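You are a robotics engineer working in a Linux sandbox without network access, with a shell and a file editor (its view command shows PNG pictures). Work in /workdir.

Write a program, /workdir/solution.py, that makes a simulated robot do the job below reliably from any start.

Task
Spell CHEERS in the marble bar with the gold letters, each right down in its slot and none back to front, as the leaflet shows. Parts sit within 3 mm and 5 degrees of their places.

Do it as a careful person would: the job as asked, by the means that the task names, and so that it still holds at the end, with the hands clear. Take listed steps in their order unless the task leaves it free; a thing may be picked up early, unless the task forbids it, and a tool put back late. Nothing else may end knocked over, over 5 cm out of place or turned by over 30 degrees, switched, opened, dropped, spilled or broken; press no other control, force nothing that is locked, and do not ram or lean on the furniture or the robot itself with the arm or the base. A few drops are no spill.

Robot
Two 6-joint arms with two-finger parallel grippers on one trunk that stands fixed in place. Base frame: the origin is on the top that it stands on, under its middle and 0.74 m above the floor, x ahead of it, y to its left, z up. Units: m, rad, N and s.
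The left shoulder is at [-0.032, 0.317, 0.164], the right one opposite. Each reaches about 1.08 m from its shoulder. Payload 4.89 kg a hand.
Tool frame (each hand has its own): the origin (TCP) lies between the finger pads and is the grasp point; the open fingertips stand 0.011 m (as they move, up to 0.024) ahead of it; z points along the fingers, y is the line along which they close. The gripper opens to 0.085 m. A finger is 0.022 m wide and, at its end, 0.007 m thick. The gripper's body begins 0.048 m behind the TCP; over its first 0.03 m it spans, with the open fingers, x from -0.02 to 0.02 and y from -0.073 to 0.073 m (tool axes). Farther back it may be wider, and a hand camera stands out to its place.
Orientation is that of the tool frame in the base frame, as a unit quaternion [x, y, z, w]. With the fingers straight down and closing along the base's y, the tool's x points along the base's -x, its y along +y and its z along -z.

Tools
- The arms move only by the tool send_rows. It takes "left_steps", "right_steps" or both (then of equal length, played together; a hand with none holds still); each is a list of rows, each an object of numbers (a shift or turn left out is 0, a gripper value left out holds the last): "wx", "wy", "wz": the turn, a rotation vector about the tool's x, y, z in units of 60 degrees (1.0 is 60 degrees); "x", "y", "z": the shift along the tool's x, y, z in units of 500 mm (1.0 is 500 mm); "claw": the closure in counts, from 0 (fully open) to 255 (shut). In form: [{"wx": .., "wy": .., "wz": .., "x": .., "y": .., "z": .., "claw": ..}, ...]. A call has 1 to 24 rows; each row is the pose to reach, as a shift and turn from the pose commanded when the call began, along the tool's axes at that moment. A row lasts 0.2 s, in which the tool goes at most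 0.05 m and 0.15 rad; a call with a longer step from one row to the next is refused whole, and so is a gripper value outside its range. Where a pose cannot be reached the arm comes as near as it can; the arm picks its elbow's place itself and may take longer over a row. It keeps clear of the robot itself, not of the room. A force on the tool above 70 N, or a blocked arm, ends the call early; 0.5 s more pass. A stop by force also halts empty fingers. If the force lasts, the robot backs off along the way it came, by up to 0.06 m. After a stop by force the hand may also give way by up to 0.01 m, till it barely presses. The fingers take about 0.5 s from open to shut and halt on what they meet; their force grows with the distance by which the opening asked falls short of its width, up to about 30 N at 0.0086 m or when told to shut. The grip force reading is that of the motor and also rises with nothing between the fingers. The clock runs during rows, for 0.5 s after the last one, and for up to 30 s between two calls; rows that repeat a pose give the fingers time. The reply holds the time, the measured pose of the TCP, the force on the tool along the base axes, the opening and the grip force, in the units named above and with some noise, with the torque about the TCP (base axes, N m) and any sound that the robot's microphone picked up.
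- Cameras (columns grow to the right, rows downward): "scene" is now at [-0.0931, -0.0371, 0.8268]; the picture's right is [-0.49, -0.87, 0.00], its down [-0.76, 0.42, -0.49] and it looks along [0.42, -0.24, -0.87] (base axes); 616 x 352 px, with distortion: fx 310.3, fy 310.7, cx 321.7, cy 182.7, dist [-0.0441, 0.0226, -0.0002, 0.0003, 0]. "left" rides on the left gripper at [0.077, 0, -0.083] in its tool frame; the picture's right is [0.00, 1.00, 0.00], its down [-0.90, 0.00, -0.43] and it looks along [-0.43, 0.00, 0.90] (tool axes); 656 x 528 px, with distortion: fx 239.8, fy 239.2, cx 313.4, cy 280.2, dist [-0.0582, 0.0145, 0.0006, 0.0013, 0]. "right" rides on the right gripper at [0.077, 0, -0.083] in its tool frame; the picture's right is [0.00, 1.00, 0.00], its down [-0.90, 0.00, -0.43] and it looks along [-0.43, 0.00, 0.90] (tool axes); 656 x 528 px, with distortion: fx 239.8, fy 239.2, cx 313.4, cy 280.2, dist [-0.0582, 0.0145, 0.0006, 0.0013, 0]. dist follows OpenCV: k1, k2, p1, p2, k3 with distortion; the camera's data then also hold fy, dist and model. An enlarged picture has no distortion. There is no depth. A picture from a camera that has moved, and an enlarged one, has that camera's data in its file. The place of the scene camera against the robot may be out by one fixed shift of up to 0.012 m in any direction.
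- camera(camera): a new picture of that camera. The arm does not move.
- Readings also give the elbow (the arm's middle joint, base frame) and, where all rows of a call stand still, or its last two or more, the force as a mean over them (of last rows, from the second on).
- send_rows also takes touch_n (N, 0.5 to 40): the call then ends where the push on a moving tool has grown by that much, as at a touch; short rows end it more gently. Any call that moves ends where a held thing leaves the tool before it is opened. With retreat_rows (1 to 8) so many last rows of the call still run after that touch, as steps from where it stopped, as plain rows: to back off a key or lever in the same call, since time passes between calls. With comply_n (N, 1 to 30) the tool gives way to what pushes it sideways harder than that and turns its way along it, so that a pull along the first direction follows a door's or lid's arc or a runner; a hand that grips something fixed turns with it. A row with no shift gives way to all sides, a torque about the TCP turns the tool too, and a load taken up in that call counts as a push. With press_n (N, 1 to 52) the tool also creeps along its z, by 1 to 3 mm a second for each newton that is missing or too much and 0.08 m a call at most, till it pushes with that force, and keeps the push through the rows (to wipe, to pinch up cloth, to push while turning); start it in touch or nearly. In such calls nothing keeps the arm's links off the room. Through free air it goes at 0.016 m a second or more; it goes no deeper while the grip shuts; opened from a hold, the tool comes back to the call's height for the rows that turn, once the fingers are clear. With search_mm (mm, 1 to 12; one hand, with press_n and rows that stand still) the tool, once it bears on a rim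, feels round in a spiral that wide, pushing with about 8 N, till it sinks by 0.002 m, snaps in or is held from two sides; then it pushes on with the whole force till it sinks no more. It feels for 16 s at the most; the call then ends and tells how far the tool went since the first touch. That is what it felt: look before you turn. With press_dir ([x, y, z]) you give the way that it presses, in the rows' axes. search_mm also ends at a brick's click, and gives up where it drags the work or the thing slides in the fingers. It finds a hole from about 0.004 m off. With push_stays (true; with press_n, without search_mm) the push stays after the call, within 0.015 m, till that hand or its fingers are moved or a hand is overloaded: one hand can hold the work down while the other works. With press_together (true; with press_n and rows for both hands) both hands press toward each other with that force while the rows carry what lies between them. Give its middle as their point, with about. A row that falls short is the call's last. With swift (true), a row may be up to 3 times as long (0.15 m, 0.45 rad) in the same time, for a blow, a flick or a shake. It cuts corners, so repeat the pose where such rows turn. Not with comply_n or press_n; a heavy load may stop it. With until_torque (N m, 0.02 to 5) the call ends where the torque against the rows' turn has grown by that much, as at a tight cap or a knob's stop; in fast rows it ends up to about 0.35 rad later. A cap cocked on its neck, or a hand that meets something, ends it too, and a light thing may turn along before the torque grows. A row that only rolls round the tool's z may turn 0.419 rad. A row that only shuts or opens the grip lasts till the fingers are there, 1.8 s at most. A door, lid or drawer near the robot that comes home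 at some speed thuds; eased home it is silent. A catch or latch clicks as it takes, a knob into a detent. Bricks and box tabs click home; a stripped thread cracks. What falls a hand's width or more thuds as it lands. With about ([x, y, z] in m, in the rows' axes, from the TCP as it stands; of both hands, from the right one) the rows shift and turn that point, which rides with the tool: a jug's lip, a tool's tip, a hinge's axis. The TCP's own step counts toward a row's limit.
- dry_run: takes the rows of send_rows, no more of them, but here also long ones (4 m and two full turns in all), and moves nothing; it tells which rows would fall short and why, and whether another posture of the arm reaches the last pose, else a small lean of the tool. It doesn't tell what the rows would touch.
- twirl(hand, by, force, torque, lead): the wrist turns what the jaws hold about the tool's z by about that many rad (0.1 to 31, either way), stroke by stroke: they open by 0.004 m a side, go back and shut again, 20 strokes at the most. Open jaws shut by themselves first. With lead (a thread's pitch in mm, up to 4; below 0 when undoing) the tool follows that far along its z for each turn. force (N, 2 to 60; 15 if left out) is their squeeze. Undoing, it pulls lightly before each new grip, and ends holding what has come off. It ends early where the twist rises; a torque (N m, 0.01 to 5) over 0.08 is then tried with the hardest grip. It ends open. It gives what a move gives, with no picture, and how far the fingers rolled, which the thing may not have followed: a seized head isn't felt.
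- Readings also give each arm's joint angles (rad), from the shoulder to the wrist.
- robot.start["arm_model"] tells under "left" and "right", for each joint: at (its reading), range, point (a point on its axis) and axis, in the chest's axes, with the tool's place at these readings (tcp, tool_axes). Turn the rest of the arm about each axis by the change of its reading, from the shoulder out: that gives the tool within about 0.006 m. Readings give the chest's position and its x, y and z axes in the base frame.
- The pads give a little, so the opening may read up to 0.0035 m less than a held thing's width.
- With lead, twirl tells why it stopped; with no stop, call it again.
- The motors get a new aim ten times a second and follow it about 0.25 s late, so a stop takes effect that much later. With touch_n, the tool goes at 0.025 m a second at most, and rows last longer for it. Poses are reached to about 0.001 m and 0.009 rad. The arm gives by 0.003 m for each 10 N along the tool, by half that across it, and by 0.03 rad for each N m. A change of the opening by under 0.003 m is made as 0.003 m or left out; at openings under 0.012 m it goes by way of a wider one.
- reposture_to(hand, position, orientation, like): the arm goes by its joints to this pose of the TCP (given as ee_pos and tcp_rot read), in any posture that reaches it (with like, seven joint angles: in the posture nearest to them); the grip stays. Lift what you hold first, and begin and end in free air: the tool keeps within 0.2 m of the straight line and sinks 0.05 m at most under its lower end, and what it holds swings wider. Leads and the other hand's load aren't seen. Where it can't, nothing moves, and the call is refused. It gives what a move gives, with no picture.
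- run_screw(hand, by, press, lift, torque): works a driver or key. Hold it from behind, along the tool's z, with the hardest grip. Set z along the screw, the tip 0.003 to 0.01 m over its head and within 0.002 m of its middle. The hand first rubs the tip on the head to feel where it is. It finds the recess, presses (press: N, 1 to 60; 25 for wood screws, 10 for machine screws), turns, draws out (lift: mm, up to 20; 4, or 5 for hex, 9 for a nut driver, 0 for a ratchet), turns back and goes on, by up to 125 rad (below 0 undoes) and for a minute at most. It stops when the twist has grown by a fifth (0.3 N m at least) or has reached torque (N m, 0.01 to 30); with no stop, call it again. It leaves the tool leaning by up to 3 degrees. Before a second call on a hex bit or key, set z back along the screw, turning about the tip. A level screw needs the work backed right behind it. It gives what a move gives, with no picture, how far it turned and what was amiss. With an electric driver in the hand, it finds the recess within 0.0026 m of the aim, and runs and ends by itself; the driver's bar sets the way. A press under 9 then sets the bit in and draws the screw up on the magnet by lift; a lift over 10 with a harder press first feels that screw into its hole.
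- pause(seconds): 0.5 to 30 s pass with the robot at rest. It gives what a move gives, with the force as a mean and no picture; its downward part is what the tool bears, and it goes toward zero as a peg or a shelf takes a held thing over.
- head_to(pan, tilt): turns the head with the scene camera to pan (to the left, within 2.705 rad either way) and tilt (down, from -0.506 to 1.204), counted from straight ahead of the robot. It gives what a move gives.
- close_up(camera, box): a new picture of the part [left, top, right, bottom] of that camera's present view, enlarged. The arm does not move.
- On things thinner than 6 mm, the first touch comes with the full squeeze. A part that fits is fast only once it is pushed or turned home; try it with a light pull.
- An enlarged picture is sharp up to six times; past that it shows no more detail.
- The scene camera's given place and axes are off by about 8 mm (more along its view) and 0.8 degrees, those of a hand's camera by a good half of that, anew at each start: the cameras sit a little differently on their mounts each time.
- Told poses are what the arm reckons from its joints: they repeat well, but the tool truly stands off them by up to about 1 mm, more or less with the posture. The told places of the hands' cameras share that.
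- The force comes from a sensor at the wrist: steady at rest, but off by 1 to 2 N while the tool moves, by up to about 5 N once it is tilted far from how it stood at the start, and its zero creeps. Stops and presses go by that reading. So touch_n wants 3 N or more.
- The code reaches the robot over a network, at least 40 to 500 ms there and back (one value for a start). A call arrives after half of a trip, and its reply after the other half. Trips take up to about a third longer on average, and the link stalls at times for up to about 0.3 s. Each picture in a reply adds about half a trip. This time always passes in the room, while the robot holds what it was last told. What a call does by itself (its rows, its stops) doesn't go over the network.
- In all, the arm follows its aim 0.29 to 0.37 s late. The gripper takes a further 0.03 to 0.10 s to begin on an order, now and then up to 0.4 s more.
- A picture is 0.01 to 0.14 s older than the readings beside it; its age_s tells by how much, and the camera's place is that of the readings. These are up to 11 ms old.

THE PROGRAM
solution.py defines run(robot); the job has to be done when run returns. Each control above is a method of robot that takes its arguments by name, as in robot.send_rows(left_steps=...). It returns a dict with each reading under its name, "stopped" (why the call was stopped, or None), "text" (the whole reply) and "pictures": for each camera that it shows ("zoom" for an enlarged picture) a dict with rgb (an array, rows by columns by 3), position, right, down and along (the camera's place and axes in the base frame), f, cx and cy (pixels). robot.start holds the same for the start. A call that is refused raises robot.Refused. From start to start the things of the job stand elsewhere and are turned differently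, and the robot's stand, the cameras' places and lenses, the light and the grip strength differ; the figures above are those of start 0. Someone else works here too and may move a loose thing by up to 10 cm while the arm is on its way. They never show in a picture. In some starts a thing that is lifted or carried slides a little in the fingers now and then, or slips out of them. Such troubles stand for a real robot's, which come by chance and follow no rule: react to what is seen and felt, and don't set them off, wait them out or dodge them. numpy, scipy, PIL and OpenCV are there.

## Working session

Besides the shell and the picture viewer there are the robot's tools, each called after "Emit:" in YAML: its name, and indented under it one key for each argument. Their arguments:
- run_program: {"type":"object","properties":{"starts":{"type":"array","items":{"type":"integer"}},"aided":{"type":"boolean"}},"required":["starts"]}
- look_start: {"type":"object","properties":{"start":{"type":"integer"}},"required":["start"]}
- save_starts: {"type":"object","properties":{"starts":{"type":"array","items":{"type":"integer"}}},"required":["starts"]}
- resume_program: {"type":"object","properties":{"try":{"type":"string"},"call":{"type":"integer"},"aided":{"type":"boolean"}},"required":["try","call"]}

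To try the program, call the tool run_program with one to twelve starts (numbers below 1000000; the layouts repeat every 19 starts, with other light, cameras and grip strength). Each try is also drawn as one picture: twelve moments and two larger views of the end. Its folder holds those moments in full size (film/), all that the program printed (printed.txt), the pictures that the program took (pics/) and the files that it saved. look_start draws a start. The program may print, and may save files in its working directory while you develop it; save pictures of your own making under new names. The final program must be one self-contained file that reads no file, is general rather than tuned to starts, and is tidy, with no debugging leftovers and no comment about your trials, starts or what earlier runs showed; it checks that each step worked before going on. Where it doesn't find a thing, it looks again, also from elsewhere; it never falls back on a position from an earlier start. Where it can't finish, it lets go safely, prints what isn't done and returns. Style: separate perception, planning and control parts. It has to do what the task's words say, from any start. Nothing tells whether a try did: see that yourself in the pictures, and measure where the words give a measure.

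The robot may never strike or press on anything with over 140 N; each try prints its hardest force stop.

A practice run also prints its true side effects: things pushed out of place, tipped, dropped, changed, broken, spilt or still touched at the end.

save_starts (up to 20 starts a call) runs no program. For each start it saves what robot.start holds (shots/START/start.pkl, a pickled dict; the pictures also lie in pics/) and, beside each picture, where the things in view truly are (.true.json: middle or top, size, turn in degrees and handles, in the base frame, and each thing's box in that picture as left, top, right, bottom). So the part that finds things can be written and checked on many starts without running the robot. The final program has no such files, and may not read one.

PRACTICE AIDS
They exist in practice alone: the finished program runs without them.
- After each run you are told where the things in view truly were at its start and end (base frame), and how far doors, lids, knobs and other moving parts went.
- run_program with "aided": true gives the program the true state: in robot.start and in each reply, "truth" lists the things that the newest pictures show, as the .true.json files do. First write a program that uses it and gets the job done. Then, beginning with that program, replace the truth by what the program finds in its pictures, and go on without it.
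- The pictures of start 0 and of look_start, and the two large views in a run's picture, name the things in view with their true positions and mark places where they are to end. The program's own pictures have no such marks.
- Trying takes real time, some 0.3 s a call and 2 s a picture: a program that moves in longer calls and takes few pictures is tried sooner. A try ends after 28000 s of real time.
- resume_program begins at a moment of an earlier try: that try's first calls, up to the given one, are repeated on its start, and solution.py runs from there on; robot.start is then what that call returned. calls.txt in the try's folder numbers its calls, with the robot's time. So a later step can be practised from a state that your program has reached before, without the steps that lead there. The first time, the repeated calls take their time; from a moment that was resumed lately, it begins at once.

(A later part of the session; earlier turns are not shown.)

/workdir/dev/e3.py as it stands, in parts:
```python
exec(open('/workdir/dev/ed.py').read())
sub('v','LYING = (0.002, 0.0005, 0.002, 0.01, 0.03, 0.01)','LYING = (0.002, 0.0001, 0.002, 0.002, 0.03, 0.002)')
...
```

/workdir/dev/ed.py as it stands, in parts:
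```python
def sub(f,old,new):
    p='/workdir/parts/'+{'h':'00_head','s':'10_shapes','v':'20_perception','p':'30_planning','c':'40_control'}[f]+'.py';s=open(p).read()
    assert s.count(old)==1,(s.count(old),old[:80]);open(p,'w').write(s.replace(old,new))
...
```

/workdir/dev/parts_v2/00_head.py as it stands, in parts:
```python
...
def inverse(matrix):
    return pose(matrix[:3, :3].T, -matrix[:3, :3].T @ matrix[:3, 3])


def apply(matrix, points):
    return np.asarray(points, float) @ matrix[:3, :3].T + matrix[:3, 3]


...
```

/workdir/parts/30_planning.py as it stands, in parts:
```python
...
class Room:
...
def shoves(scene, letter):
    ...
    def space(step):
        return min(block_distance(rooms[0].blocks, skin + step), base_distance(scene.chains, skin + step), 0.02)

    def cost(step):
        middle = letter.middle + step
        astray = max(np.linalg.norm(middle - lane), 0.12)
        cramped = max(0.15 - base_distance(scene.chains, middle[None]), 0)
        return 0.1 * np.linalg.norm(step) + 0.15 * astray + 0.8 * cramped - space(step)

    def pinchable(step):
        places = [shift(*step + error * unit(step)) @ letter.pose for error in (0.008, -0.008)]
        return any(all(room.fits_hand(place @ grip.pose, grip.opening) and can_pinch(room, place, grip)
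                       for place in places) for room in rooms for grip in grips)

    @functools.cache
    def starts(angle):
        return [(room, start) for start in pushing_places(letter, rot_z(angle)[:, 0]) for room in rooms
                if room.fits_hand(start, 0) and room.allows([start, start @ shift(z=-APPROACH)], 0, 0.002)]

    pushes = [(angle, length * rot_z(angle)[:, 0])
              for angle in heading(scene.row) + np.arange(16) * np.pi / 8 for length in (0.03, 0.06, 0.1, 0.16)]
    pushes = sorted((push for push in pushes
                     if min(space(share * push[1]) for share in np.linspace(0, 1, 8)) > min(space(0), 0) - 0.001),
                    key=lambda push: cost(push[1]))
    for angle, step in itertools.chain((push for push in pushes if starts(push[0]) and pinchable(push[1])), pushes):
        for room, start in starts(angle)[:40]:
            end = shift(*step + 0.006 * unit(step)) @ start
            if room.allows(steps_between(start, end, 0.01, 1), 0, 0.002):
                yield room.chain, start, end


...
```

```bash
cd /workdir && cat parts/20_perception.py; sed -n 315,338p parts/40_control.py
```

```text
# ======================================================================
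# Perception
# ======================================================================

class Camera:
    """What has been learnt about one hand's camera."""

    def __init__(self, picture):
        pixels = picture["rgb"].reshape(-1, 3).astype(np.float32)
        pixels = pixels[(pixels.mean(axis=1) > 70) & (pixels.max(axis=1) < 240)]
        self.cast = np.median(pixels / pixels.mean(axis=1)[:, None], axis=0)
        self.mount_error = np.eye(4)
        self.calibrated = False


class View:
    """A picture, the place from which it was taken, and its colours."""

    def __init__(self, picture, camera):
        self.camera = camera
        left, _, right = np.linalg.svd(np.column_stack([picture[key] for key in ("right", "down", "along")]))
        self.told_pose = pose(left @ right, picture["position"])
        self.focal = np.array([picture["f"], picture.get("fy", picture["f"])], float)
        self.centre = np.array([picture["cx"], picture["cy"]], float)
        self.distortion = np.array(picture.get("dist", np.zeros(5)), float)
        self.size = np.array(picture["rgb"].shape[1::-1])

        colours = cv2.GaussianBlur(picture["rgb"].astype(np.float32), (0, 0), 0.6) / camera.cast
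        red, green, blue = cv2.split(colours)
        self.grey = colours.mean(axis=2)
        self.yellow = green - blue
        self.saturation = self.yellow / (green + blue + 20)
        hue = self.yellow / np.maximum(red - blue, 1)
        self.gold = np.clip((hue - 0.56) / 0.06, 0, 1) * np.clip((self.saturation - 0.22) / 0.1, 0, 1)
        sheen = np.clip((hue - 0.55) / 0.04, 0, 1) * np.clip((self.saturation - 0.03) / 0.03, 0, 1)
        other = (1 - np.maximum(self.gold, sheen)) * np.clip((self.grey - 35) / 25, 0, 1)
        # +1 speaks for a letter and -1 against; pale sheen says little, and black like the fingers nothing.
        self.evidence = np.maximum(self.gold, 0.4 * sheen) - other

    @property
    def pose(self):
        return self.told_pose @ self.camera.mount_error

    def scale_at(self, point):
        """Pixels to the metre."""
        return self.focal[0] / np.linalg.norm(self.pose[:3, 3] - point)

    def project(self, points, place=None):
        local = apply(inverse(self.pose if place is None else place), points)
        x, y = np.moveaxis(local[..., :2] / np.maximum(local[..., 2:], 0.01), -1, 0)
        k1, k2, p1, p2, _ = self.distortion
        square = x * x + y * y
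        gain = 1 + square * (k1 + square * k2)
        bent = np.stack([x * gain + 2 * p1 * x * y + p2 * (square + 2 * x * x),
                         y * gain + 2 * p2 * x * y + p1 * (square + 2 * y * y)], axis=-1)
        return np.clip(bent * self.focal + self.centre, -3000, 3000)

    def rays(self, pixels):
        lens = np.array([[self.focal[0], 0, self.centre[0]], [0, self.focal[1], self.centre[1]], [0, 0, 1]])
        flat = cv2.undistortPoints(np.asarray(pixels, float).reshape(-1, 1, 2), lens, self.distortion)[:, 0]
        rays = np.insert(flat, 2, 1, axis=1) @ self.pose[:3, :3].T
        return rays / np.linalg.norm(rays, axis=1)[:, None]

    def onto_level(self, pixels, height):
        """Where the rays through these pixels meet a level plane."""
        rays = self.rays(pixels)
        return self.pose[:3, 3] + rays * (height - self.pose[2, 3]) / np.minimum(rays[:, 2:], -0.01)

    def discount(self, balls, radius):
        """Let nothing speak against a letter where balls round these points may hide it."""
        grid = np.stack(np.meshgrid(np.arange(2, self.size[0], 4), np.arange(2, self.size[1], 4)), axis=-1)
        offsets = balls - self.pose[:3, 3]
        hidden = self.rays(grid) @ offsets.T > np.sqrt(np.maximum((offsets ** 2).sum(axis=1) - radius ** 2, 0))
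        hidden = cv2.resize(hidden.any(axis=1).reshape(grid.shape[:2]).astype(np.uint8), tuple(map(int, self.size)))
        self.evidence = np.where(hidden, self.gold, self.evidence)

    def blank_out(self, letters):
        """Let the gold of these letters say nothing about any other."""
        known = np.zeros(self.evidence.shape, np.uint8)
        for letter in letters:
            mask, (left, top) = silhouette(self, letter.shape, letter.pose, floor_under(letter.pose))
            known[top:top + mask.shape[0], left:left + mask.shape[1]] |= mask
        self.evidence[(cv2.dilate(known, np.ones((7, 7), np.uint8)) > 0) & (self.evidence > 0)] = 0
        return self

    def edge_normals(self, points, directions):
        """The pixels of points on edges, and the unit normals of those edges in the picture."""
        pixels = self.project(points)
        normals = (self.project(points + 1e-4 * directions) - pixels)[:, ::-1] * [1, -1]
        return pixels, normals / (np.linalg.norm(normals, axis=1)[:, None] + 1e-12)


def sample(image, pixels, outside=np.nan):
    """The image's values at an array (rows, columns, 2) of pixels."""
    return cv2.remap(image, pixels.astype(np.float32), None, cv2.INTER_LINEAR, borderValue=outside)


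def steepest_rise(image, pixels, normals, reach):
    """The places near the pixels where the image rises most along the normals, and by how much."""
    offsets = np.arange(-reach - 2, reach + 2.01, 0.25)
    profiles = sample(image, pixels[:, None] + offsets[:, None] * normals[:, None])
    rises = np.nan_to_num(profiles[:, 8:] - profiles[:, :-8])
    offsets = offsets[4:-4]
    strength = rises.max(axis=1)
    near_peak = np.abs(offsets - offsets[rises.argmax(axis=1), None]) < 2
    weights = np.clip(rises - strength[:, None] / 2, 1e-9, None) * near_peak
    return pixels + normals * (weights @ offsets / weights.sum(axis=1))[:, None], strength


# ---------------------------------------------------------------- the bar

def slot_marks(view):
    """The black oblongs of a slot's size in pale surroundings: their middles and headings."""
    around = cv2.morphologyEx(view.grey, cv2.MORPH_CLOSE, np.ones((41, 41), np.uint8))
    dark = ((view.grey < 0.4 * around) & (around > 80)).astype(np.uint8)
    marks = []
    for contour in cv2.findContours(dark, cv2.RETR_LIST, cv2.CHAIN_APPROX_NONE)[0]:
        if len(contour) < 12:
            continue
        outline = view.onto_level(contour, BAR_SIZE[2])[:, :2].astype(np.float32)
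        middle, (length, width), angle = cv2.minAreaRect(outline)
        if length < width:
            length, width, angle = width, length, angle + 90
        if not (0.017 < length < 0.031 and 0.008 < width < 0.02):
            continue
        place = pose(rot_z(np.radians(angle)), (*middle, BAR_SIZE[2]))
        ring = view.project(apply(place, [[(x, y, 0) for x in (-0.015, 0, 0.015) for y in (-0.014, 0.014)]]))
        if np.median(sample(view.saturation, ring)) < 0.1 and np.median(sample(view.grey, ring)) > 80:
            marks.append((place[:3, 3], np.radians(angle)))
    return marks


def bar_guesses(views, free):
    """Rough poses of the bar that put a mark on each of its free slots, the likeliest first."""
    marks = [mark for view in views for mark in slot_marks(view)]
    middles = np.array([middle for middle, _ in marks])
    span = SLOT_PLACES[free[-1]] - SLOT_PLACES[free[0]]
    shares = (SLOT_PLACES[free] - SLOT_PLACES[free[0]]) / (span or 1)
    guesses = []
    for (first, angle), (last, _) in itertools.product(marks, marks) if span else zip(marks, marks):
        if span:
            angle = np.arctan2(last[1] - first[1], last[0] - first[0])
        if np.sin(angle) > 0 and not span:
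            angle -= np.pi
        stretch = abs(np.linalg.norm(last - first) - span)
        error = cdist(first + np.outer(shares, last - first), middles).min(axis=1).max()
        # The word reads from the robot's left to its right.
        if np.sin(angle) <= 0 and error < 0.01 and stretch < 0.008 + 0.08 * span:
            bar = pose(rot_z(angle), (first + last) / 2) @ shift(x=-SLOT_PLACES[free[0]] - span / 2)
            guesses.append((error + stretch / 2, bar))
    return [bar for _, bar in sorted(guesses, key=lambda guess: guess[0])]


def slot_rims(free):
    """Points round these slots in the bar's frame, and the rim's direction at each."""
    points, directions = [], []
    for index, side in itertools.product(free, (-1, 1)):
        for share in np.linspace(-0.33, 0.33, 5):
            points += [(SLOT_PLACES[index] + share * SLOT_SIZE[0], side * SLOT_SIZE[1] / 2, -SLOT_BEVEL),
                       (SLOT_PLACES[index] + side * SLOT_SIZE[0] / 2, share * SLOT_SIZE[1], -SLOT_BEVEL)]
            directions += [(side, 0, 0), (0, -side, 0)]
    return np.array(points), np.array(directions, float)


def rim_sightings(view, bar, free, reach):
    """The pixels at which the rims of these slots are seen, their outward normals, and which of them are clear.

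    Without a reach in pixels, each rim is simply laid on the nearest black mark.
    """
    points, directions = slot_rims(free)
    pixels, normals = view.edge_normals(apply(bar, points), directions @ bar[:3, :3].T)
    if reach is None:
        marks = np.array([middle for middle, _ in slot_marks(view)] + [-UP])
        slots = np.repeat([slot_pose(bar, index)[:3, 3] for index in free], len(points) // len(free), axis=0)
        nearest = marks[cdist(slots, marks).argmin(axis=1)]
        return (pixels + view.project(nearest) - view.project(slots), normals,
                np.linalg.norm(nearest - slots, axis=1) < 0.45 * SLOT_PITCH)
    found, strength = steepest_rise(view.grey, pixels, normals, reach * max(1, view.scale_at(bar[:3, 3]) / 1500))
    inside = sample(view.grey, (found - 2.5 * normals)[None])[0]
    covered = sample(view.gold, (found + 2.5 * normals)[None])[0] > 0.5
    return found, normals, (strength > 30) & (inside < strength) & ~covered


def fit_bar(views, bar, free, calibrate=False):
    """Fit the bar to the rims of its free slots; with calibrate, the camera's mount too.

    Returns the bar's pose and, for each free slot, the share of its rim that fits.
    """
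    camera = views[0].camera
    points, _ = slot_rims(free)
    count = 10 if calibrate else 4
    spread = np.array([0.02, 0.02, 0.05, 0.5] + [0.004] * 3 + [0.008] * 3)[:count]

    def placed(values):
        return bar @ pose(rot_z(values[2]), (values[0], values[1], 0))

    def misses(values, sightings):
        error = nudge(values[4:]) if calibrate else camera.mount_error
        rim = apply(placed(values), points)
        return np.array([((view.project(rim, view.told_pose @ error) - found) * normals).sum(axis=1) + values[3]
                         for view, (found, normals, _) in zip(views, sightings)])

    def residuals(values, sightings, noise):
        used = np.array([clear for _, _, clear in sightings])
        return np.r_[misses(values, sightings)[used] / noise, values / spread]

    # The values: the bar's shift and turn, how much smaller than life a slot looks, and the mount's error.
    values = np.r_[np.zeros(4), camera.mount_error[:3, 3], rotation_between(np.eye(4), camera.mount_error)][:count]
    for reach in (None, 4, 2, 2) if calibrate else (7, 4, 2, 2):
        sightings = [rim_sightings(view, placed(values), free, reach) for view in views]
        noise, loss = (0.3, "cauchy") if reach else (2.0, "soft_l1")
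        values = least_squares(residuals, values, args=(sightings, noise), loss=loss, x_scale="jac").x
        if calibrate:
            camera.mount_error = nudge(values[4:])
    good = (np.abs(misses(values, sightings)) < 1) & np.array([clear for _, _, clear in sightings])
    return placed(values), dict(zip(free, good.reshape(len(views), len(free), -1).mean(axis=2).max(axis=0)))


def find_bar(views, free):
    """The bar's pose, if the views show all of its free slots.  They give a new camera its first, rough calibration."""
    for guess in bar_guesses(views, free)[:8]:
        camera = views[0].camera
        mount_error = camera.mount_error
        bar, seen = fit_bar(views, guess, free, calibrate=not camera.calibrated)
        if np.mean(list(seen.values())) > 0.5:
            return bar
        camera.mount_error = mount_error
    return None


# ------------------------------------------------------------ the letters

def silhouette(view, shape, place, floor, scale=1):
    """A mask of what the letter shows above the floor, and the pixel of the mask's corner."""
    corners = apply(place, shape.corners)
    corners[..., 2] = np.maximum(corners[..., 2], floor)
    pixels = view.project(corners)
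    low = np.clip(pixels.min(axis=(0, 1)) - 3, 0, view.size - 1).astype(int)
    high = np.clip(pixels.max(axis=(0, 1)) + 4, 1, view.size).astype(int)
    mask = np.zeros((high - low)[::-1] * scale, np.uint8)
    front, back = np.rint((pixels - low) * scale * 16).astype(np.int32)
    for face in (front, back):
        cv2.fillPoly(mask, np.split(face, shape.ring_ends[:-1]), 1, shift=4)
    for wall in np.stack([front, front[shape.following], back[shape.following], back], axis=1):
        cv2.fillConvexPoly(mask, wall, 1, shift=4)
    return mask, low


def overlap(views, shape, place, floor=-1.0):
    """The evidence for the letter at this place: in all, and as a share of the most it could be."""
    total = area = 0.0
    for view in views:
        mask, (left, top) = silhouette(view, shape, place, floor)
        values = view.evidence[top:top + mask.shape[0], left:left + mask.shape[1]][mask > 0]
        total += values.sum()
        area += np.abs(values).sum()
    return total, total / max(area, 30.0)


def outline_sightings(view, shape, place, floor, reach):
    """Points of the letter's silhouette, where gold ends near each, and the outward normals."""
    points = apply(place, shape.edge_points)
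    pixels, normals = view.edge_normals(points, shape.edge_directions @ place[:3, :3].T)
    mask, low = silhouette(view, shape, place, floor, scale=3)
    ahead, behind = sample(mask, np.stack([pixels + 0.7 * normals - low, pixels - 0.7 * normals - low]) * 3, 0)
    normals *= np.where(behind, 1, -1)[:, None]
    found, strength = steepest_rise(view.yellow, pixels, -normals, reach)
    inside, outside = sample(view.evidence, np.stack([found - 2 * normals, found + 2.5 * normals]), 0)
    clear = (ahead != behind) & (points[:, 2] > floor - 0.001) & (strength > 8) & (inside > 0.2) & (outside < 0.45)
    return shape.edge_points[clear], found[clear], normals[clear]


def fit_letter(views, shape, guess, spread, floor=-1.0, reaches=(0.005, 0.003, 0.0015, 0.001)):
    """Fit the letter's silhouette to the gold in the views.

    spread says how far off the guess may be: along and round the letter's three axes.
    """
    spread = np.asarray(spread, float)
    scales = [view.scale_at(apply(guess, (0, 0, 0.04))) for view in views]

    def placed(values):
        return guess @ shift(z=0.04) @ nudge(values[:6] * spread) @ shift(z=-0.04)

    def residuals(values, sightings):
        place = placed(values)
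        misses = [(((view.project(apply(place, points)) - found) * normals).sum(axis=1) / scale + values[6] * 2e-4)
                  / (0.0002 + 0.2 / scale) for view, scale, (points, found, normals) in zip(views, scales, sightings)]
        return np.concatenate(misses + [values] * 2)

    values = np.zeros(7)  # The last one is how much wider than life gold looks.
    for reach in reaches:
        sightings = [outline_sightings(view, shape, placed(values), floor, max(2, reach * scale))
                     for view, scale in zip(views, scales)]
        values = least_squares(residuals, values, args=(sightings,), loss="soft_l1", max_nfev=12).x
    return placed(values)


STANDING = (0.004, 0.004, 0.0001, 0.005, 0.005, 0.03)
SEATED = (0.002, 0.00005, 0.004, 0.001, 0.05, 0.001)
LOOSE = (0.004, 0.004, 0.004, 0.1, 0.1, 0.1)
LYING = (0.002, 1e-6, 0.002, 1e-5, 0.03, 1e-5)
SEEN_EDGE_ON = (0.0007, 0.003, 0.0003, 0.005, 0.003, 0.01)


def recognise(views, place, spread):
    """The letter that stands near this place, facing either way, and how sure that is (0 to 1)."""
    floor = place[2, 3]
    trials = []
    for shape, facing in itertools.product(SHAPES.values(), (0, np.pi)):
        if facing and shape.symmetric:
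            continue
        starts = [place @ pose(rot_z(facing), (x, 0, 0)) for x in np.linspace(-0.006, 0.006, 7)]
        scores = [overlap(views, shape, start, floor)[0] for start in starts]
        trials.append((max(scores), shape, starts[np.argmax(scores)]))
    fits = []
    for _, shape, start in sorted(trials, key=lambda trial: -trial[0])[:4]:
        fitted = fit_letter(views, shape, start, spread, floor)
        fits.append((*overlap(views, shape, fitted, floor), Letter(shape, fitted)))
    (total, share, letter), (runner_up, _, _) = sorted(fits, key=lambda fit: -fit[0])[:2]
    return letter, share, 1 - runner_up / max(total, 1.0)


def gold_in_all(views, points):
    """For an array (rows, columns, 3) of points: do at least two views show gold, and none deny it?"""
    evidence = np.array([sample(view.evidence, view.project(points), 0) for view in views])
    return ((evidence > 0.5).sum(axis=0) >= 2) & (evidence.min(axis=0) > -0.5)


def find_row(views):
    """The row of standing letters: the pose of its middle on the rack, and its length."""
    x, y = np.meshgrid(np.arange(0.0, 0.7, 0.002), np.arange(-0.9, 0.9, 0.002))
    upright = np.logical_and.reduce([gold_in_all(views, np.stack([x, y, np.full_like(x, RACK_HEIGHT + z)], axis=-1))
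                                     for z in (FOOT_HEIGHT, LETTER_HEIGHT - STROKE / 2)])
    spots = np.column_stack([x[upright], y[upright]]).astype(np.float32)
    if len(spots) < 200:
        return None
    dx, dy, x, y = cv2.fitLine(spots, cv2.DIST_WELSCH, 0.004, 1e-4, 1e-3).ravel()
    row = pose(rot_z(np.arctan2(dy, dx) + (np.pi if dy > 0 else 0)), (x, y, RACK_HEIGHT))
    along, across, _ = apply(inverse(row), np.insert(spots, 2, 0, axis=1)).T
    first, last = np.percentile(along[np.abs(across) < 0.01], (0.3, 99.7))
    return row @ shift(x=(first + last) / 2), last - first


def letter_places(views, row, length):
    """The places along the row where a gold foot stands on the rack, with a gap at either end."""
    along = np.arange(-length / 2 - 0.1, length / 2 + 0.1, 0.002)
    foot = np.linspace(-FOOT_HALF, FOOT_HALF, 29)
    gaps = np.outer((-1, 1), FOOT_HALF + np.linspace(0.002, 0.014, 7)).ravel()

    def mean_evidence(offsets):
        x = along[:, None] + offsets
        points = apply(row, np.stack([x, np.full_like(x, -THICKNESS / 2), np.full_like(x, FOOT_HEIGHT)], axis=-1))
        evidence = np.array([sample(view.evidence, view.project(points), 0) for view in views])
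        return (evidence.sum(axis=0) / np.maximum(np.abs(evidence).sum(axis=0), 0.5)).mean(axis=1)

    gold = mean_evidence(foot)
    score = np.where(gold > 0.3, gold - mean_evidence(gaps), 0)
    places = []
    while score.max() > 0.5:
        places.append(along[score.argmax()])
        score[np.abs(along - places[-1]) < 2 * FOOT_HALF] = 0
    return [row @ shift(x=x) for x in sorted(places)]


def find_in_hand(views, shape, tool, expected, floor):
    """The held letter's pose in the tool's frame, which may have slid along the pads, and its share of evidence."""
    closing = np.abs(expected[1, :3])
    give = 1.0 if len(views) > 1 else 0.1
    spread = np.r_[0.004 * (1 - closing) + 0.001 * give * closing, 0.08 * closing + 0.004 * give]

    def fitted(start):
        place = fit_letter(views, shape, start, spread, floor)
        return (*overlap(views, shape, place, floor), place)

    slides = [tool @ pose(rot_y(angle), offset) @ expected for angle in np.radians(np.arange(-48, 49, 6))
              for offset in box_points((-0.024, 0, -0.016), (0.024, 0, 0.04), 0.004)]
    best = np.argsort(-core_evidence(views, shape, np.array(slides)))[:40]
    starts = sorted((slides[k] for k in best), key=lambda start: -overlap(views, shape, start, floor)[0])
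    _, share, place = max(map(fitted, [tool @ expected] + starts[:2]), key=lambda fit: fit[0])
    return inverse(tool) @ place, share


def core_evidence(views, shape, places):
    """For an array of poses, the mean evidence at points inside the letter: a quick, rough overlap."""
    points = np.einsum("nij,kj->nki", places[:, :3, :3], shape.core) + places[:, None, :3, 3]
    return np.mean([sample(view.evidence, view.project(points), 0) for view in views], axis=(0, 2))


def gold_lumps(views, near):
    """The middles of the places round a point where the views agree on gold, the biggest first."""
    x, y, z = np.meshgrid(np.arange(-0.2, 0.2, 0.004) + near[0], np.arange(-0.3, 0.3, 0.004) + near[1],
                          np.arange(0.005, 0.13, 0.004), indexing="ij")
    points = np.stack([x, y, z], axis=-1)
    gold = gold_in_all(views, points.reshape(len(x), -1, 3)).reshape(x.shape)
    labels, count = ndimage.label(ndimage.binary_dilation(gold, iterations=2))
    lumps = [points[gold & (labels == label)] for label in range(1, count + 1)]
    return [lump.mean(axis=0) for lump in sorted(lumps, key=len, reverse=True) if len(lump) > 80]


def find_loose(views, shape, middle):
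    """The pose of a letter that lies, leans or stands anyhow with its middle near a point, and how well it fits."""
    turns = Rotation.from_euler("xyz", list(itertools.product(range(0, 360, 18), range(-90, 91, 18), range(0, 360, 15))),
                                degrees=True).as_matrix()
    places = np.array([pose(rotation, middle - rotation @ shape.core.mean(axis=0)) for rotation in turns])
    for reach, kept in ((0, 1200), (0.008, 200), (0.004, 60), (0.002, 60)):
        moved = np.array([shift(*offset) @ places for offset in box_points((-reach,) * 3, (reach,) * 3, reach or 1)])
        scores = np.array([core_evidence(views, shape, batch) for batch in moved])
        order = np.argsort(-scores.max(axis=0))[:kept]
        places = moved[scores.argmax(axis=0)[order], order]
    starts = []
    for place in sorted(places, key=lambda place: -overlap(views, shape, place, floor_under(place))[0]):
        if len(starts) < 8 and all(gap(place, start)[1] > 0.45 for start in starts):
            starts.append(place)
    fits = [fit_letter(views, shape, start, LOOSE, floor_under(start), (0.006, 0.004, 0.003, 0.002, 0.001))
            for start in starts]
    place = max(fits, key=lambda place: overlap(views, shape, place, floor_under(place))[0])
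    evidence = core_evidence(views, shape, place[None])[0]
    if abs(place[2, 1]) > 0.96 and apply(place, (0, 0, 0.03))[2] < (RACK_HEIGHT + THICKNESS / 2) / 2:
        # Too low to be propped on anything: it lies flat on the table.
        reading = np.sign(place[2, 1]) * np.cross(UP, place[:3, 2])
        flat = rot_z(np.arctan2(reading[1], reading[0])) @ rot_x(np.sign(place[2, 1]) * np.pi / 2)
        place = fit_letter(views, shape, pose(flat, (*place[:2, 3], THICKNESS / 2)), LYING)
    return place, evidence
    # ------------------------------------------------------------- the bar

    def track_bar(self, view, needed):
        """Refit the bar in a view; returns whether the needed slot is still where it was, or nearly."""
        bar, seen = fit_bar([view], self.scene.bar, self.scene.free)
        if seen[needed] < 0.5:
            return False
        self.scene.move_bar(bar)
        return True

    def locate_bar(self, arm):
        """Find the bar afresh from above; returns the view that showed it."""
        scene = self.scene
        middle = (slot_pose(scene.bar, scene.free[0]) + slot_pose(scene.bar, scene.free[-1]))[:3, 3] / 2
        for offset in ((0.03, 0, 0), (0.1, 0.1, 0), (0, -0.1, 0), (0.12, -0.1, 0), (0, 0.12, 0)):
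            view = self.look_from(arm, (viewpoint(middle + offset, distance, yaw)
                                        for distance in (0.32, 0.4) for yaw in (0, 0.8, -0.8)))
            bar = view and find_bar([view], scene.free)
            if bar is not None:
                scene.move_bar(bar)
                return view
        raise Trouble("the bar could not be found")

    def fetch_bar(self):
```

```bash
cd /workdir && cat dev/ed.py && python - <<'E'
exec(open('dev/ed.py').read())
sub('p','''    def pinchable(step):
''','''    def outside(step):
        """How far the letter gets beyond the part of the table that the rack and the robot stand on."""
        (along, across, _), base = apply(inverse(scene.row), [letter.middle + step, scene.chains[0].base])
        return max(abs(along) - scene.row_length / 2 - 0.04, base[1] - across, 0)

    def possible(step):
        return (outside(step) <= outside(0)
                and min(space(share * step) for share in np.linspace(0, 1, 8)) > min(space(0), 0) - 0.001)

    def pinchable(step):
''')
sub('p','''    pushes = sorted((push for push in pushes
                     if min(space(share * push[1]) for share in np.linspace(0, 1, 8)) > min(space(0), 0) - 0.001),
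                    key=lambda push: cost(push[1]))
''','''    pushes = sorted((push for push in pushes if possible(push[1])), key=lambda push: cost(push[1]))
''')
E
cat build.sh dev/wrap.py dev/drop.py; nproc; ./build.sh dev/wrap.py; (for s in 1 2 3; do timeout 500 python dev/t20.py $s 14 > /tmp/t20_$s.txt 2>&1 & done; wait); cat /tmp/t20_*.txt
```

```text
def sub(f,old,new):
    p='/workdir/parts/'+{'h':'00_head','s':'10_shapes','v':'20_perception','p':'30_planning','c':'40_control'}[f]+'.py';s=open(p).read()
    assert s.count(old)==1,(s.count(old),old[:80]);open(p,'w').write(s.replace(old,new))
def between(f,a,b,new):
    p='/workdir/parts/'+{'h':'00_head','s':'10_shapes','v':'20_perception','p':'30_planning','c':'40_control'}[f]+'.py';s=open(p).read()
    assert s.count(a)==1,(s.count(a),a);i=s.index(a);j=s.index(b,i+1) if b else len(s);open(p,'w').write(s[:i]+new+s[j:])
#!/bin/bash
# ./build.sh [extra dev files]  -> solution.py ; no args = final
cd /workdir; cat parts/*.py "$@" > solution.py; python3 -m py_compile solution.py && wc -l solution.py


# ---- DEV ONLY ----
import warnings; warnings.simplefilter('ignore',UserWarning)
import time as _t, traceback as _tb, pickle as _pk
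_LOG=open('log.txt','w');_J=[]
np.set_printoptions(precision=4,suppress=True,linewidth=170)
def log(*a): print(*a,file=_LOG,flush=True)
def fmt(T):
    if isinstance(T,np.ndarray) and T.shape==(4,4): return '(%.1f %.1f %.1f | %.1f %.1f %.1f)'%(*T[:3,3]*1000,*Rotation.from_matrix(T[:3,:3]).as_euler('xyz',degrees=True))
    if isinstance(T,Letter): return T.shape.name+fmt(T.pose)
    if isinstance(T,Grip): return 'G%.0f'%(T.width*1000)+fmt(T.pose)
    if isinstance(T,Shape): return T.name
    if isinstance(T,Arm): return T.side
    if isinstance(T,(tuple,list)): return '['+' '.join(map(fmt,T[:8]))+']'
    if isinstance(T,dict): return '{'+' '.join('%s:%s'%(k,fmt(v)) for k,v in T.items())+'}'
    if isinstance(T,(float,np.floating)): return '%.4g'%T
    if isinstance(T,(View,Room,Job,Scene)) or hasattr(T,'__next__'): return type(T).__name__[0]+str(getattr(T,'n',''))
    return str(T)[:120]
_D=[0];_N=[0]
def _trace(owner,name,after=None,args=True):
    f=owner[name] if isinstance(owner,dict) else getattr(owner,name,None)
    if f is None: return
    def g(*a,**k):
        _D[0]+=1;n=_N[0]
        try: r=f(*a,**k)
        except Exception as e: log('  '*_D[0]+'!!',name,'#%d'%_N[0],repr(e)[:150]);raise
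        finally: _D[0]-=1
        log('  '*_D[0]+name,'#%d-%d'%(n,_N[0]),fmt(a) if args else '','->',fmt(r),after(a,r) if after else '');return r
    if isinstance(owner,dict): owner[name]=g
    else: setattr(owner,name,g)
def _truth(near=None):
    T=_J[0].arms[0].link.readings.get('truth') or []
    if near is not None: T=sorted([t for t in T if 'letter' in t['name']],key=lambda t:np.linalg.norm(t['centre']-near))[:1]
    else: T=[t for t in T if 'marble' in t['name']]
    return ' '.join('TRUE %s %s %s'%(t['name'][0],t['centre'],{k:v for k,v in t.items() if k in('yaw','tilt','roll','pitch')}) for t in T)
def _lt(l):
    if l is None: return ''
    c=apply(l.pose,(0,0,.0305));return fmt(l)+' mid %s '%c+_truth(c)
_call=Link.call
def _c(self,name,**k):
    r=_call(self,name,**k);_N[0]+=1
    ex=[l[:150] for l in r['text'].split('\n') if not l.startswith(('left_','right_','chest','clock','head')) and 'allow a turn' not in l and 'every row is in reach' not in l and name not in('camera','close_up') and l.strip()]
    ex=[l for l in ex if not l.startswith('stops so far')]
    for sd in('left','right'):
        if sd+'_steps' in k and name=='send_rows' and (ex or np.linalg.norm(r[sd+'_wrist_force'])>5): ex.append('F %s T %s w %s at %s'%(r[sd+'_wrist_force'],r[sd+'_ft_torque'],r[sd+'_gripper_width'],r[sd+'_ee_pos']))
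    if ex: log('  '*_D[0]+'   @%d'%_N[0],name,{a:b for a,b in k.items() if 'steps' not in a},ex)
    return r
Link.call=_c
_vi=View.__init__
def _v(self,*a): _vi(self,*a);self.n=_N[0]
View.__init__=_v
_ji=Job.__init__
def _j(self,r): _ji(self,r);_J.append(self)
Job.__init__=_j
G=globals()
for _n in ('find_bar','find_row','recognise','gold_lumps','find_loose','find_in_hand'): _trace(G,_n,args=False)
_trace(Job,'calibrate',lambda a,r:fmt(a[1].camera.mount_error)+fmt(a[0].scene.bar)+_truth(),False)
for _n in ('track_bar','locate_bar'): _trace(Job,_n,lambda a,r:fmt(a[0].scene.bar)+_truth())
for _n in ('drag_bar','set_letter','read_rack','survey','back_off','put_down','approach','hand_over','pick_up','put_in','shove','lay_straight'): _trace(Job,_n)
_trace(Job,'find',lambda a,r:_lt(a[1]),False)
_trace(Job,'close_on',lambda a,r:_lt(a[2]),False)
for _n in ('bring','line_up','lower'): _trace(Job,_n,lambda a,r:_lt(a[1].letter)+(fmt(a[2].told_pose[:3,3]*1000)+fmt(a[0].scene.bar) if len(a)>3 else fmt(a[1].partner.tool)),False)
for _n in ('feel','press_down'): _trace(Arm,_n,lambda a,r:fmt(a[0].tool)+' F %s'%a[0].reading('wrist_force'))
_mv=Arm.move
def _m(self,w,pace=None):
    if self.letter is not None and len(w)>1: log('  '*_D[0]+'   carry #%d'%_N[0],' '.join('%.0f,%.0f,%.0f'%tuple(p[:3,3]*1000) for p in [self.tool]+w))
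    return _mv(self,w,pace)
Arm.move=_m
_print=print
def print(*a,**k):
    _print(*a,**k)
    if 'file' not in k: _print('PRINT #%d'%_N[0],*a,file=_LOG,flush=True)
_run=run
def run(robot):
    t=_t.time()
    try: _run(robot)
    except Exception: log(_tb.format_exc());print('CRASH',_tb.format_exc()[-400:])
    j=_J[0];log('real %.0f cpu %.0f clock %s'%(_t.time()-t,_t.process_time(),j.arms[0].link.readings['clock']))
    _pk.dump({a.side:(a.camera.cast,a.camera.mount_error) for a in j.arms},open('cams.pkl','wb'))

# ---- DEV ONLY: let each letter fall once ----
_DROP={'done':set(),'n':0,'rng':None,'plan':None}
SEED=2
_play0=Arm._play
def _playd(self,waypoints,pace,**options):
    D=_DROP
    if D['rng'] is None: D['rng']=np.random.default_rng([SEED,int(self.link.robot.start['pictures']['left']['rgb'].sum())])
    L=self.letter
    if L is not None and id(L) not in D['done']:
        if D['plan'] is None or D['plan'][0] is not L:
            D['plan']=(L,D['rng'].choice([2,3,4,5],p=[.08,.64,.08,.2]),D['rng'].random());D['n']=0
        D['n']+=1
        if D['n']>=D['plan'][1]:
            D['done'].add(id(L))
            steps=steps_along(self.tool,waypoints,*pace)+waypoints[-1:]
            k=int(D['plan'][2]*len(steps));steps=(steps+steps[-1:]*3)[:k+3]
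            while len(steps)>24: self._send(self._rows(steps[:20]));steps=steps[20:]
            rows=self._rows(steps)
            for r in rows[-3:]: r.update(claw_row(.02))
            self.link.call('send_rows',**{self.side+'_steps':rows})
            log('DROP',L.shape.name,'%d %.2f'%D['plan'][1:],fmt(self.tool))
            self._send([claw_row(0)]*3)
    return _play0(self,waypoints,pace,**options)
Arm._play=_playd
2
1943 solution.py
C -0.074 [ 169. -340.] -17: lay left 1s
C -0.074 [ 203. -458.] -61: l[  0. -31.] r[-114. -114.] take right 20s
C -0.024 [ 220. -524.] -88: r[   0. -101.] take right 6s
H -0.024 [ 165. -508.] 164: r[   0. -101.] lay right 7s
C -0.024 [ 206. -607.] -169: take right 1s
H -0.074 [ 178. -372.] -146: l[ 29. -12.] l[ 0. 61.] lay left 13s
C -0.074 [ 180. -560.] -58: r[-39. -93.] lay right 10s
H -0.074 [ 167. -485.] -12: r[61.  0.] l[  0. -31.] r[-12.  29.] l[  0. -31.] r[ 12. -29.] lay right 71s
C -0.074 [ 218. -617.] 153: lay right 1s
C -0.074 [ 199. -531.] 59: lay right 3s
C -0.074 [ 202. -620.] 64: take right 5s
C -0.074 [ 223. -506.] 38: r[   0. -161.] take right 5s
C -0.074 [ 206. -371.] -124: lay left 1s
H -0.074 [ 186. -599.] 88: lay right 6s
1.0
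H -0.074 [ 161. -542.] 68: r[ 39. -93.] take right 9s
C -0.074 [ 166. -490.] -157: take right 1s
C -0.024 [ 196. -474.] 68: STUCK 10s
H -0.074 [ 159. -558.] 39: take right 1s
H -0.024 [ 205. -422.] -61: l[  0. -61.] r[-39. -93.] r[ 43. -43.] take right 85s
H -0.024 [ 175. -586.] -171: take right 1s
C -0.024 [ 220. -403.] -9: l[  0. 161.] lay left 3s
C -0.074 [ 214. -352.] -136: take left 1s
H -0.074 [ 222. -469.] -153: l[  0. -31.] r[ 0. 31.] l[  0. -31.] r[ 0. 31.] l[  0. -31.] r[ 0. 31.] 64s
C -0.024 [ 168. -601.] -61: take right 1s
H -0.074 [ 190. -601.] 161: take right 1s
C -0.074 [ 152. -582.] -171: lay right 2s
H -0.024 [ 184. -447.] 159: l[ 23. -56.] take left 8s
C -0.074 [ 156. -564.] -13: r[ 43. -43.] lay right 5s
0.8571428571428571
C -0.024 [ 169. -412.] 173: take left 1s
C -0.024 [ 215. -491.] 141: r[ 12. -29.] r[   0. -101.] take right 26s
H -0.024 [ 183. -437.] -15: r[29. 12.] r[12. 29.] l[-12. -29.] r[12. 29.] l[-12. -29.] r[12. 29.] 86s
H -0.074 [ 155. -336.] 106: lay left 1s
C -0.024 [ 223. -479.] -38: STUCK 15s
C -0.074 [ 173. -442.] -24: take left 1s
H -0.074 [ 212. -505.] 99: r[ -62. -149.] take right 4s
C -0.074 [ 172. -378.] -28: take left 1s
C -0.074 [ 219. -335.] -135: lay left 1s
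H -0.074 [ 161. -512.] -75: r[ -62. -149.] take right 6s
H -0.024 [ 236. -610.] -163: take right 1s
C -0.074 [ 224. -422.] 133: l[  0. 161.] r[ 0. 61.] take left 10s
H -0.024 [ 172. -472.] -160: take right 1s
H -0.024 [ 214. -400.] 174: l[-22. -22.] take left 8s
0.8571428571428571
```

```bash
cd /workdir && grep -n "def outside" -A8 parts/30_planning.py && python - <<'E'
exec(open('dev/ed.py').read())
sub('p','scene.row_length / 2 - 0.04, base[1]','scene.row_length / 2 - 0.06, base[1]')
sub('p','for length in (0.03, 0.06, 0.1, 0.16)]','for length in (0.03, 0.06, 0.09, 0.12, 0.16)]')
E
./build.sh dev/wrap.py; (for s in 2 3; do timeout 500 python dev/t20.py $s 14 > /tmp/t20_$s.txt 2>&1 & done; wait); cat /tmp/t20_[23].txt
```

```text
449:    def outside(step):
450-        """How far the letter gets beyond the part of the table that the rack and the robot stand on."""
451-        (along, across, _), base = apply(inverse(scene.row), [letter.middle + step, scene.chains[0].base])
452-        return max(abs(along) - scene.row_length / 2 - 0.04, base[1] - across, 0)
453-
454-    def possible(step):
455-        return (outside(step) <= outside(0)
456-                and min(space(share * step) for share in np.linspace(0, 1, 8)) > min(space(0), 0) - 0.001)
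457-
1943 solution.py
H -0.074 [ 161. -542.] 68: r[ 35. -84.] take right 6s
C -0.074 [ 166. -490.] -157: take right 1s
C -0.024 [ 196. -474.] 68: STUCK 7s
H -0.074 [ 159. -558.] 39: take right 1s
H -0.024 [ 205. -422.] -61: l[  0. -61.] r[ -62. -149.] lay right 17s
H -0.024 [ 175. -586.] -171: take right 1s
C -0.024 [ 220. -403.] -9: l[  0. 161.] lay left 2s
C -0.074 [ 214. -352.] -136: take left 1s
H -0.074 [ 222. -469.] -153: l[  0. -31.] r[ 0. 31.] l[  0. -31.] r[ 0. 31.] l[  0. -31.] r[ 0. 31.] 52s
C -0.024 [ 168. -601.] -61: take right 1s
H -0.074 [ 190. -601.] 161: take right 1s
C -0.074 [ 152. -582.] -171: lay right 2s
H -0.024 [ 184. -447.] 159: l[ 23. -56.] take left 9s
C -0.074 [ 156. -564.] -13: r[ 35. -84.] take right 4s
0.8571428571428571
C -0.024 [ 169. -412.] 173: take left 1s
C -0.024 [ 215. -491.] 141: r[ 12. -29.] r[  0. -91.] take right 17s
H -0.024 [ 183. -437.] -15: l[ 35. -84.] r[ -46. -112.] lay right 14s
H -0.074 [ 155. -336.] 106: lay left 0s
C -0.024 [ 223. -479.] -38: STUCK 10s
C -0.074 [ 173. -442.] -24: take left 1s
H -0.074 [ 212. -505.] 99: r[ -62. -149.] take right 3s
C -0.074 [ 172. -378.] -28: take left 1s
C -0.074 [ 219. -335.] -135: lay left 0s
H -0.074 [ 161. -512.] -75: r[ -62. -149.] take right 4s
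H -0.024 [ 236. -610.] -163: take right 1s
C -0.074 [ 224. -422.] 133: l[  0. 121.] take left 2s
H -0.024 [ 172. -472.] -160: take right 1s
H -0.024 [ 214. -400.] 174: l[-22. -22.] take left 9s
0.9285714285714286
```

```bash
cd /workdir && cat dev/sum.sh; tail -3 solution.py; ls runs | tail -5
```

```text
#!/bin/bash
for d in runs/$1*; do echo "== $d $(tail -1 $d/log.txt)"; grep -E "DROP|PRINT|  find #|shove #|lay_straight #|hand_over #|put_down|approach #|lower #.*False|passed its limit|Traceback" $d/log.txt | awk '/approach #/{if(!p)next} /DROP|PRINT/{p=1} /approach #.*True/{if(/0.0 56.0/)p=0} {print}' | sed -E "s/^ +//; s/ mid \[[^]]*\]//; s/\{'yaw': //; s/'tilt': //; s/-> None //; s/\[J //; s/\.[0-9] / /g; s/\.[0-9]\)/)/g; s/Trouble: //" | cut -c1-${2:-150}; done
    except Exception: log(_tb.format_exc());print('CRASH',_tb.format_exc()[-400:])
    j=_J[0];log('real %.0f cpu %.0f clock %s'%(_t.time()-t,_t.process_time(),j.arms[0].link.readings['clock']))
    _pk.dump({a.side:(a.camera.cast,a.camera.mount_error) for a in j.arms},open('cams.pkl','wb'))
026_start205
026_start206
026_start207
026_start208
026_start213
```

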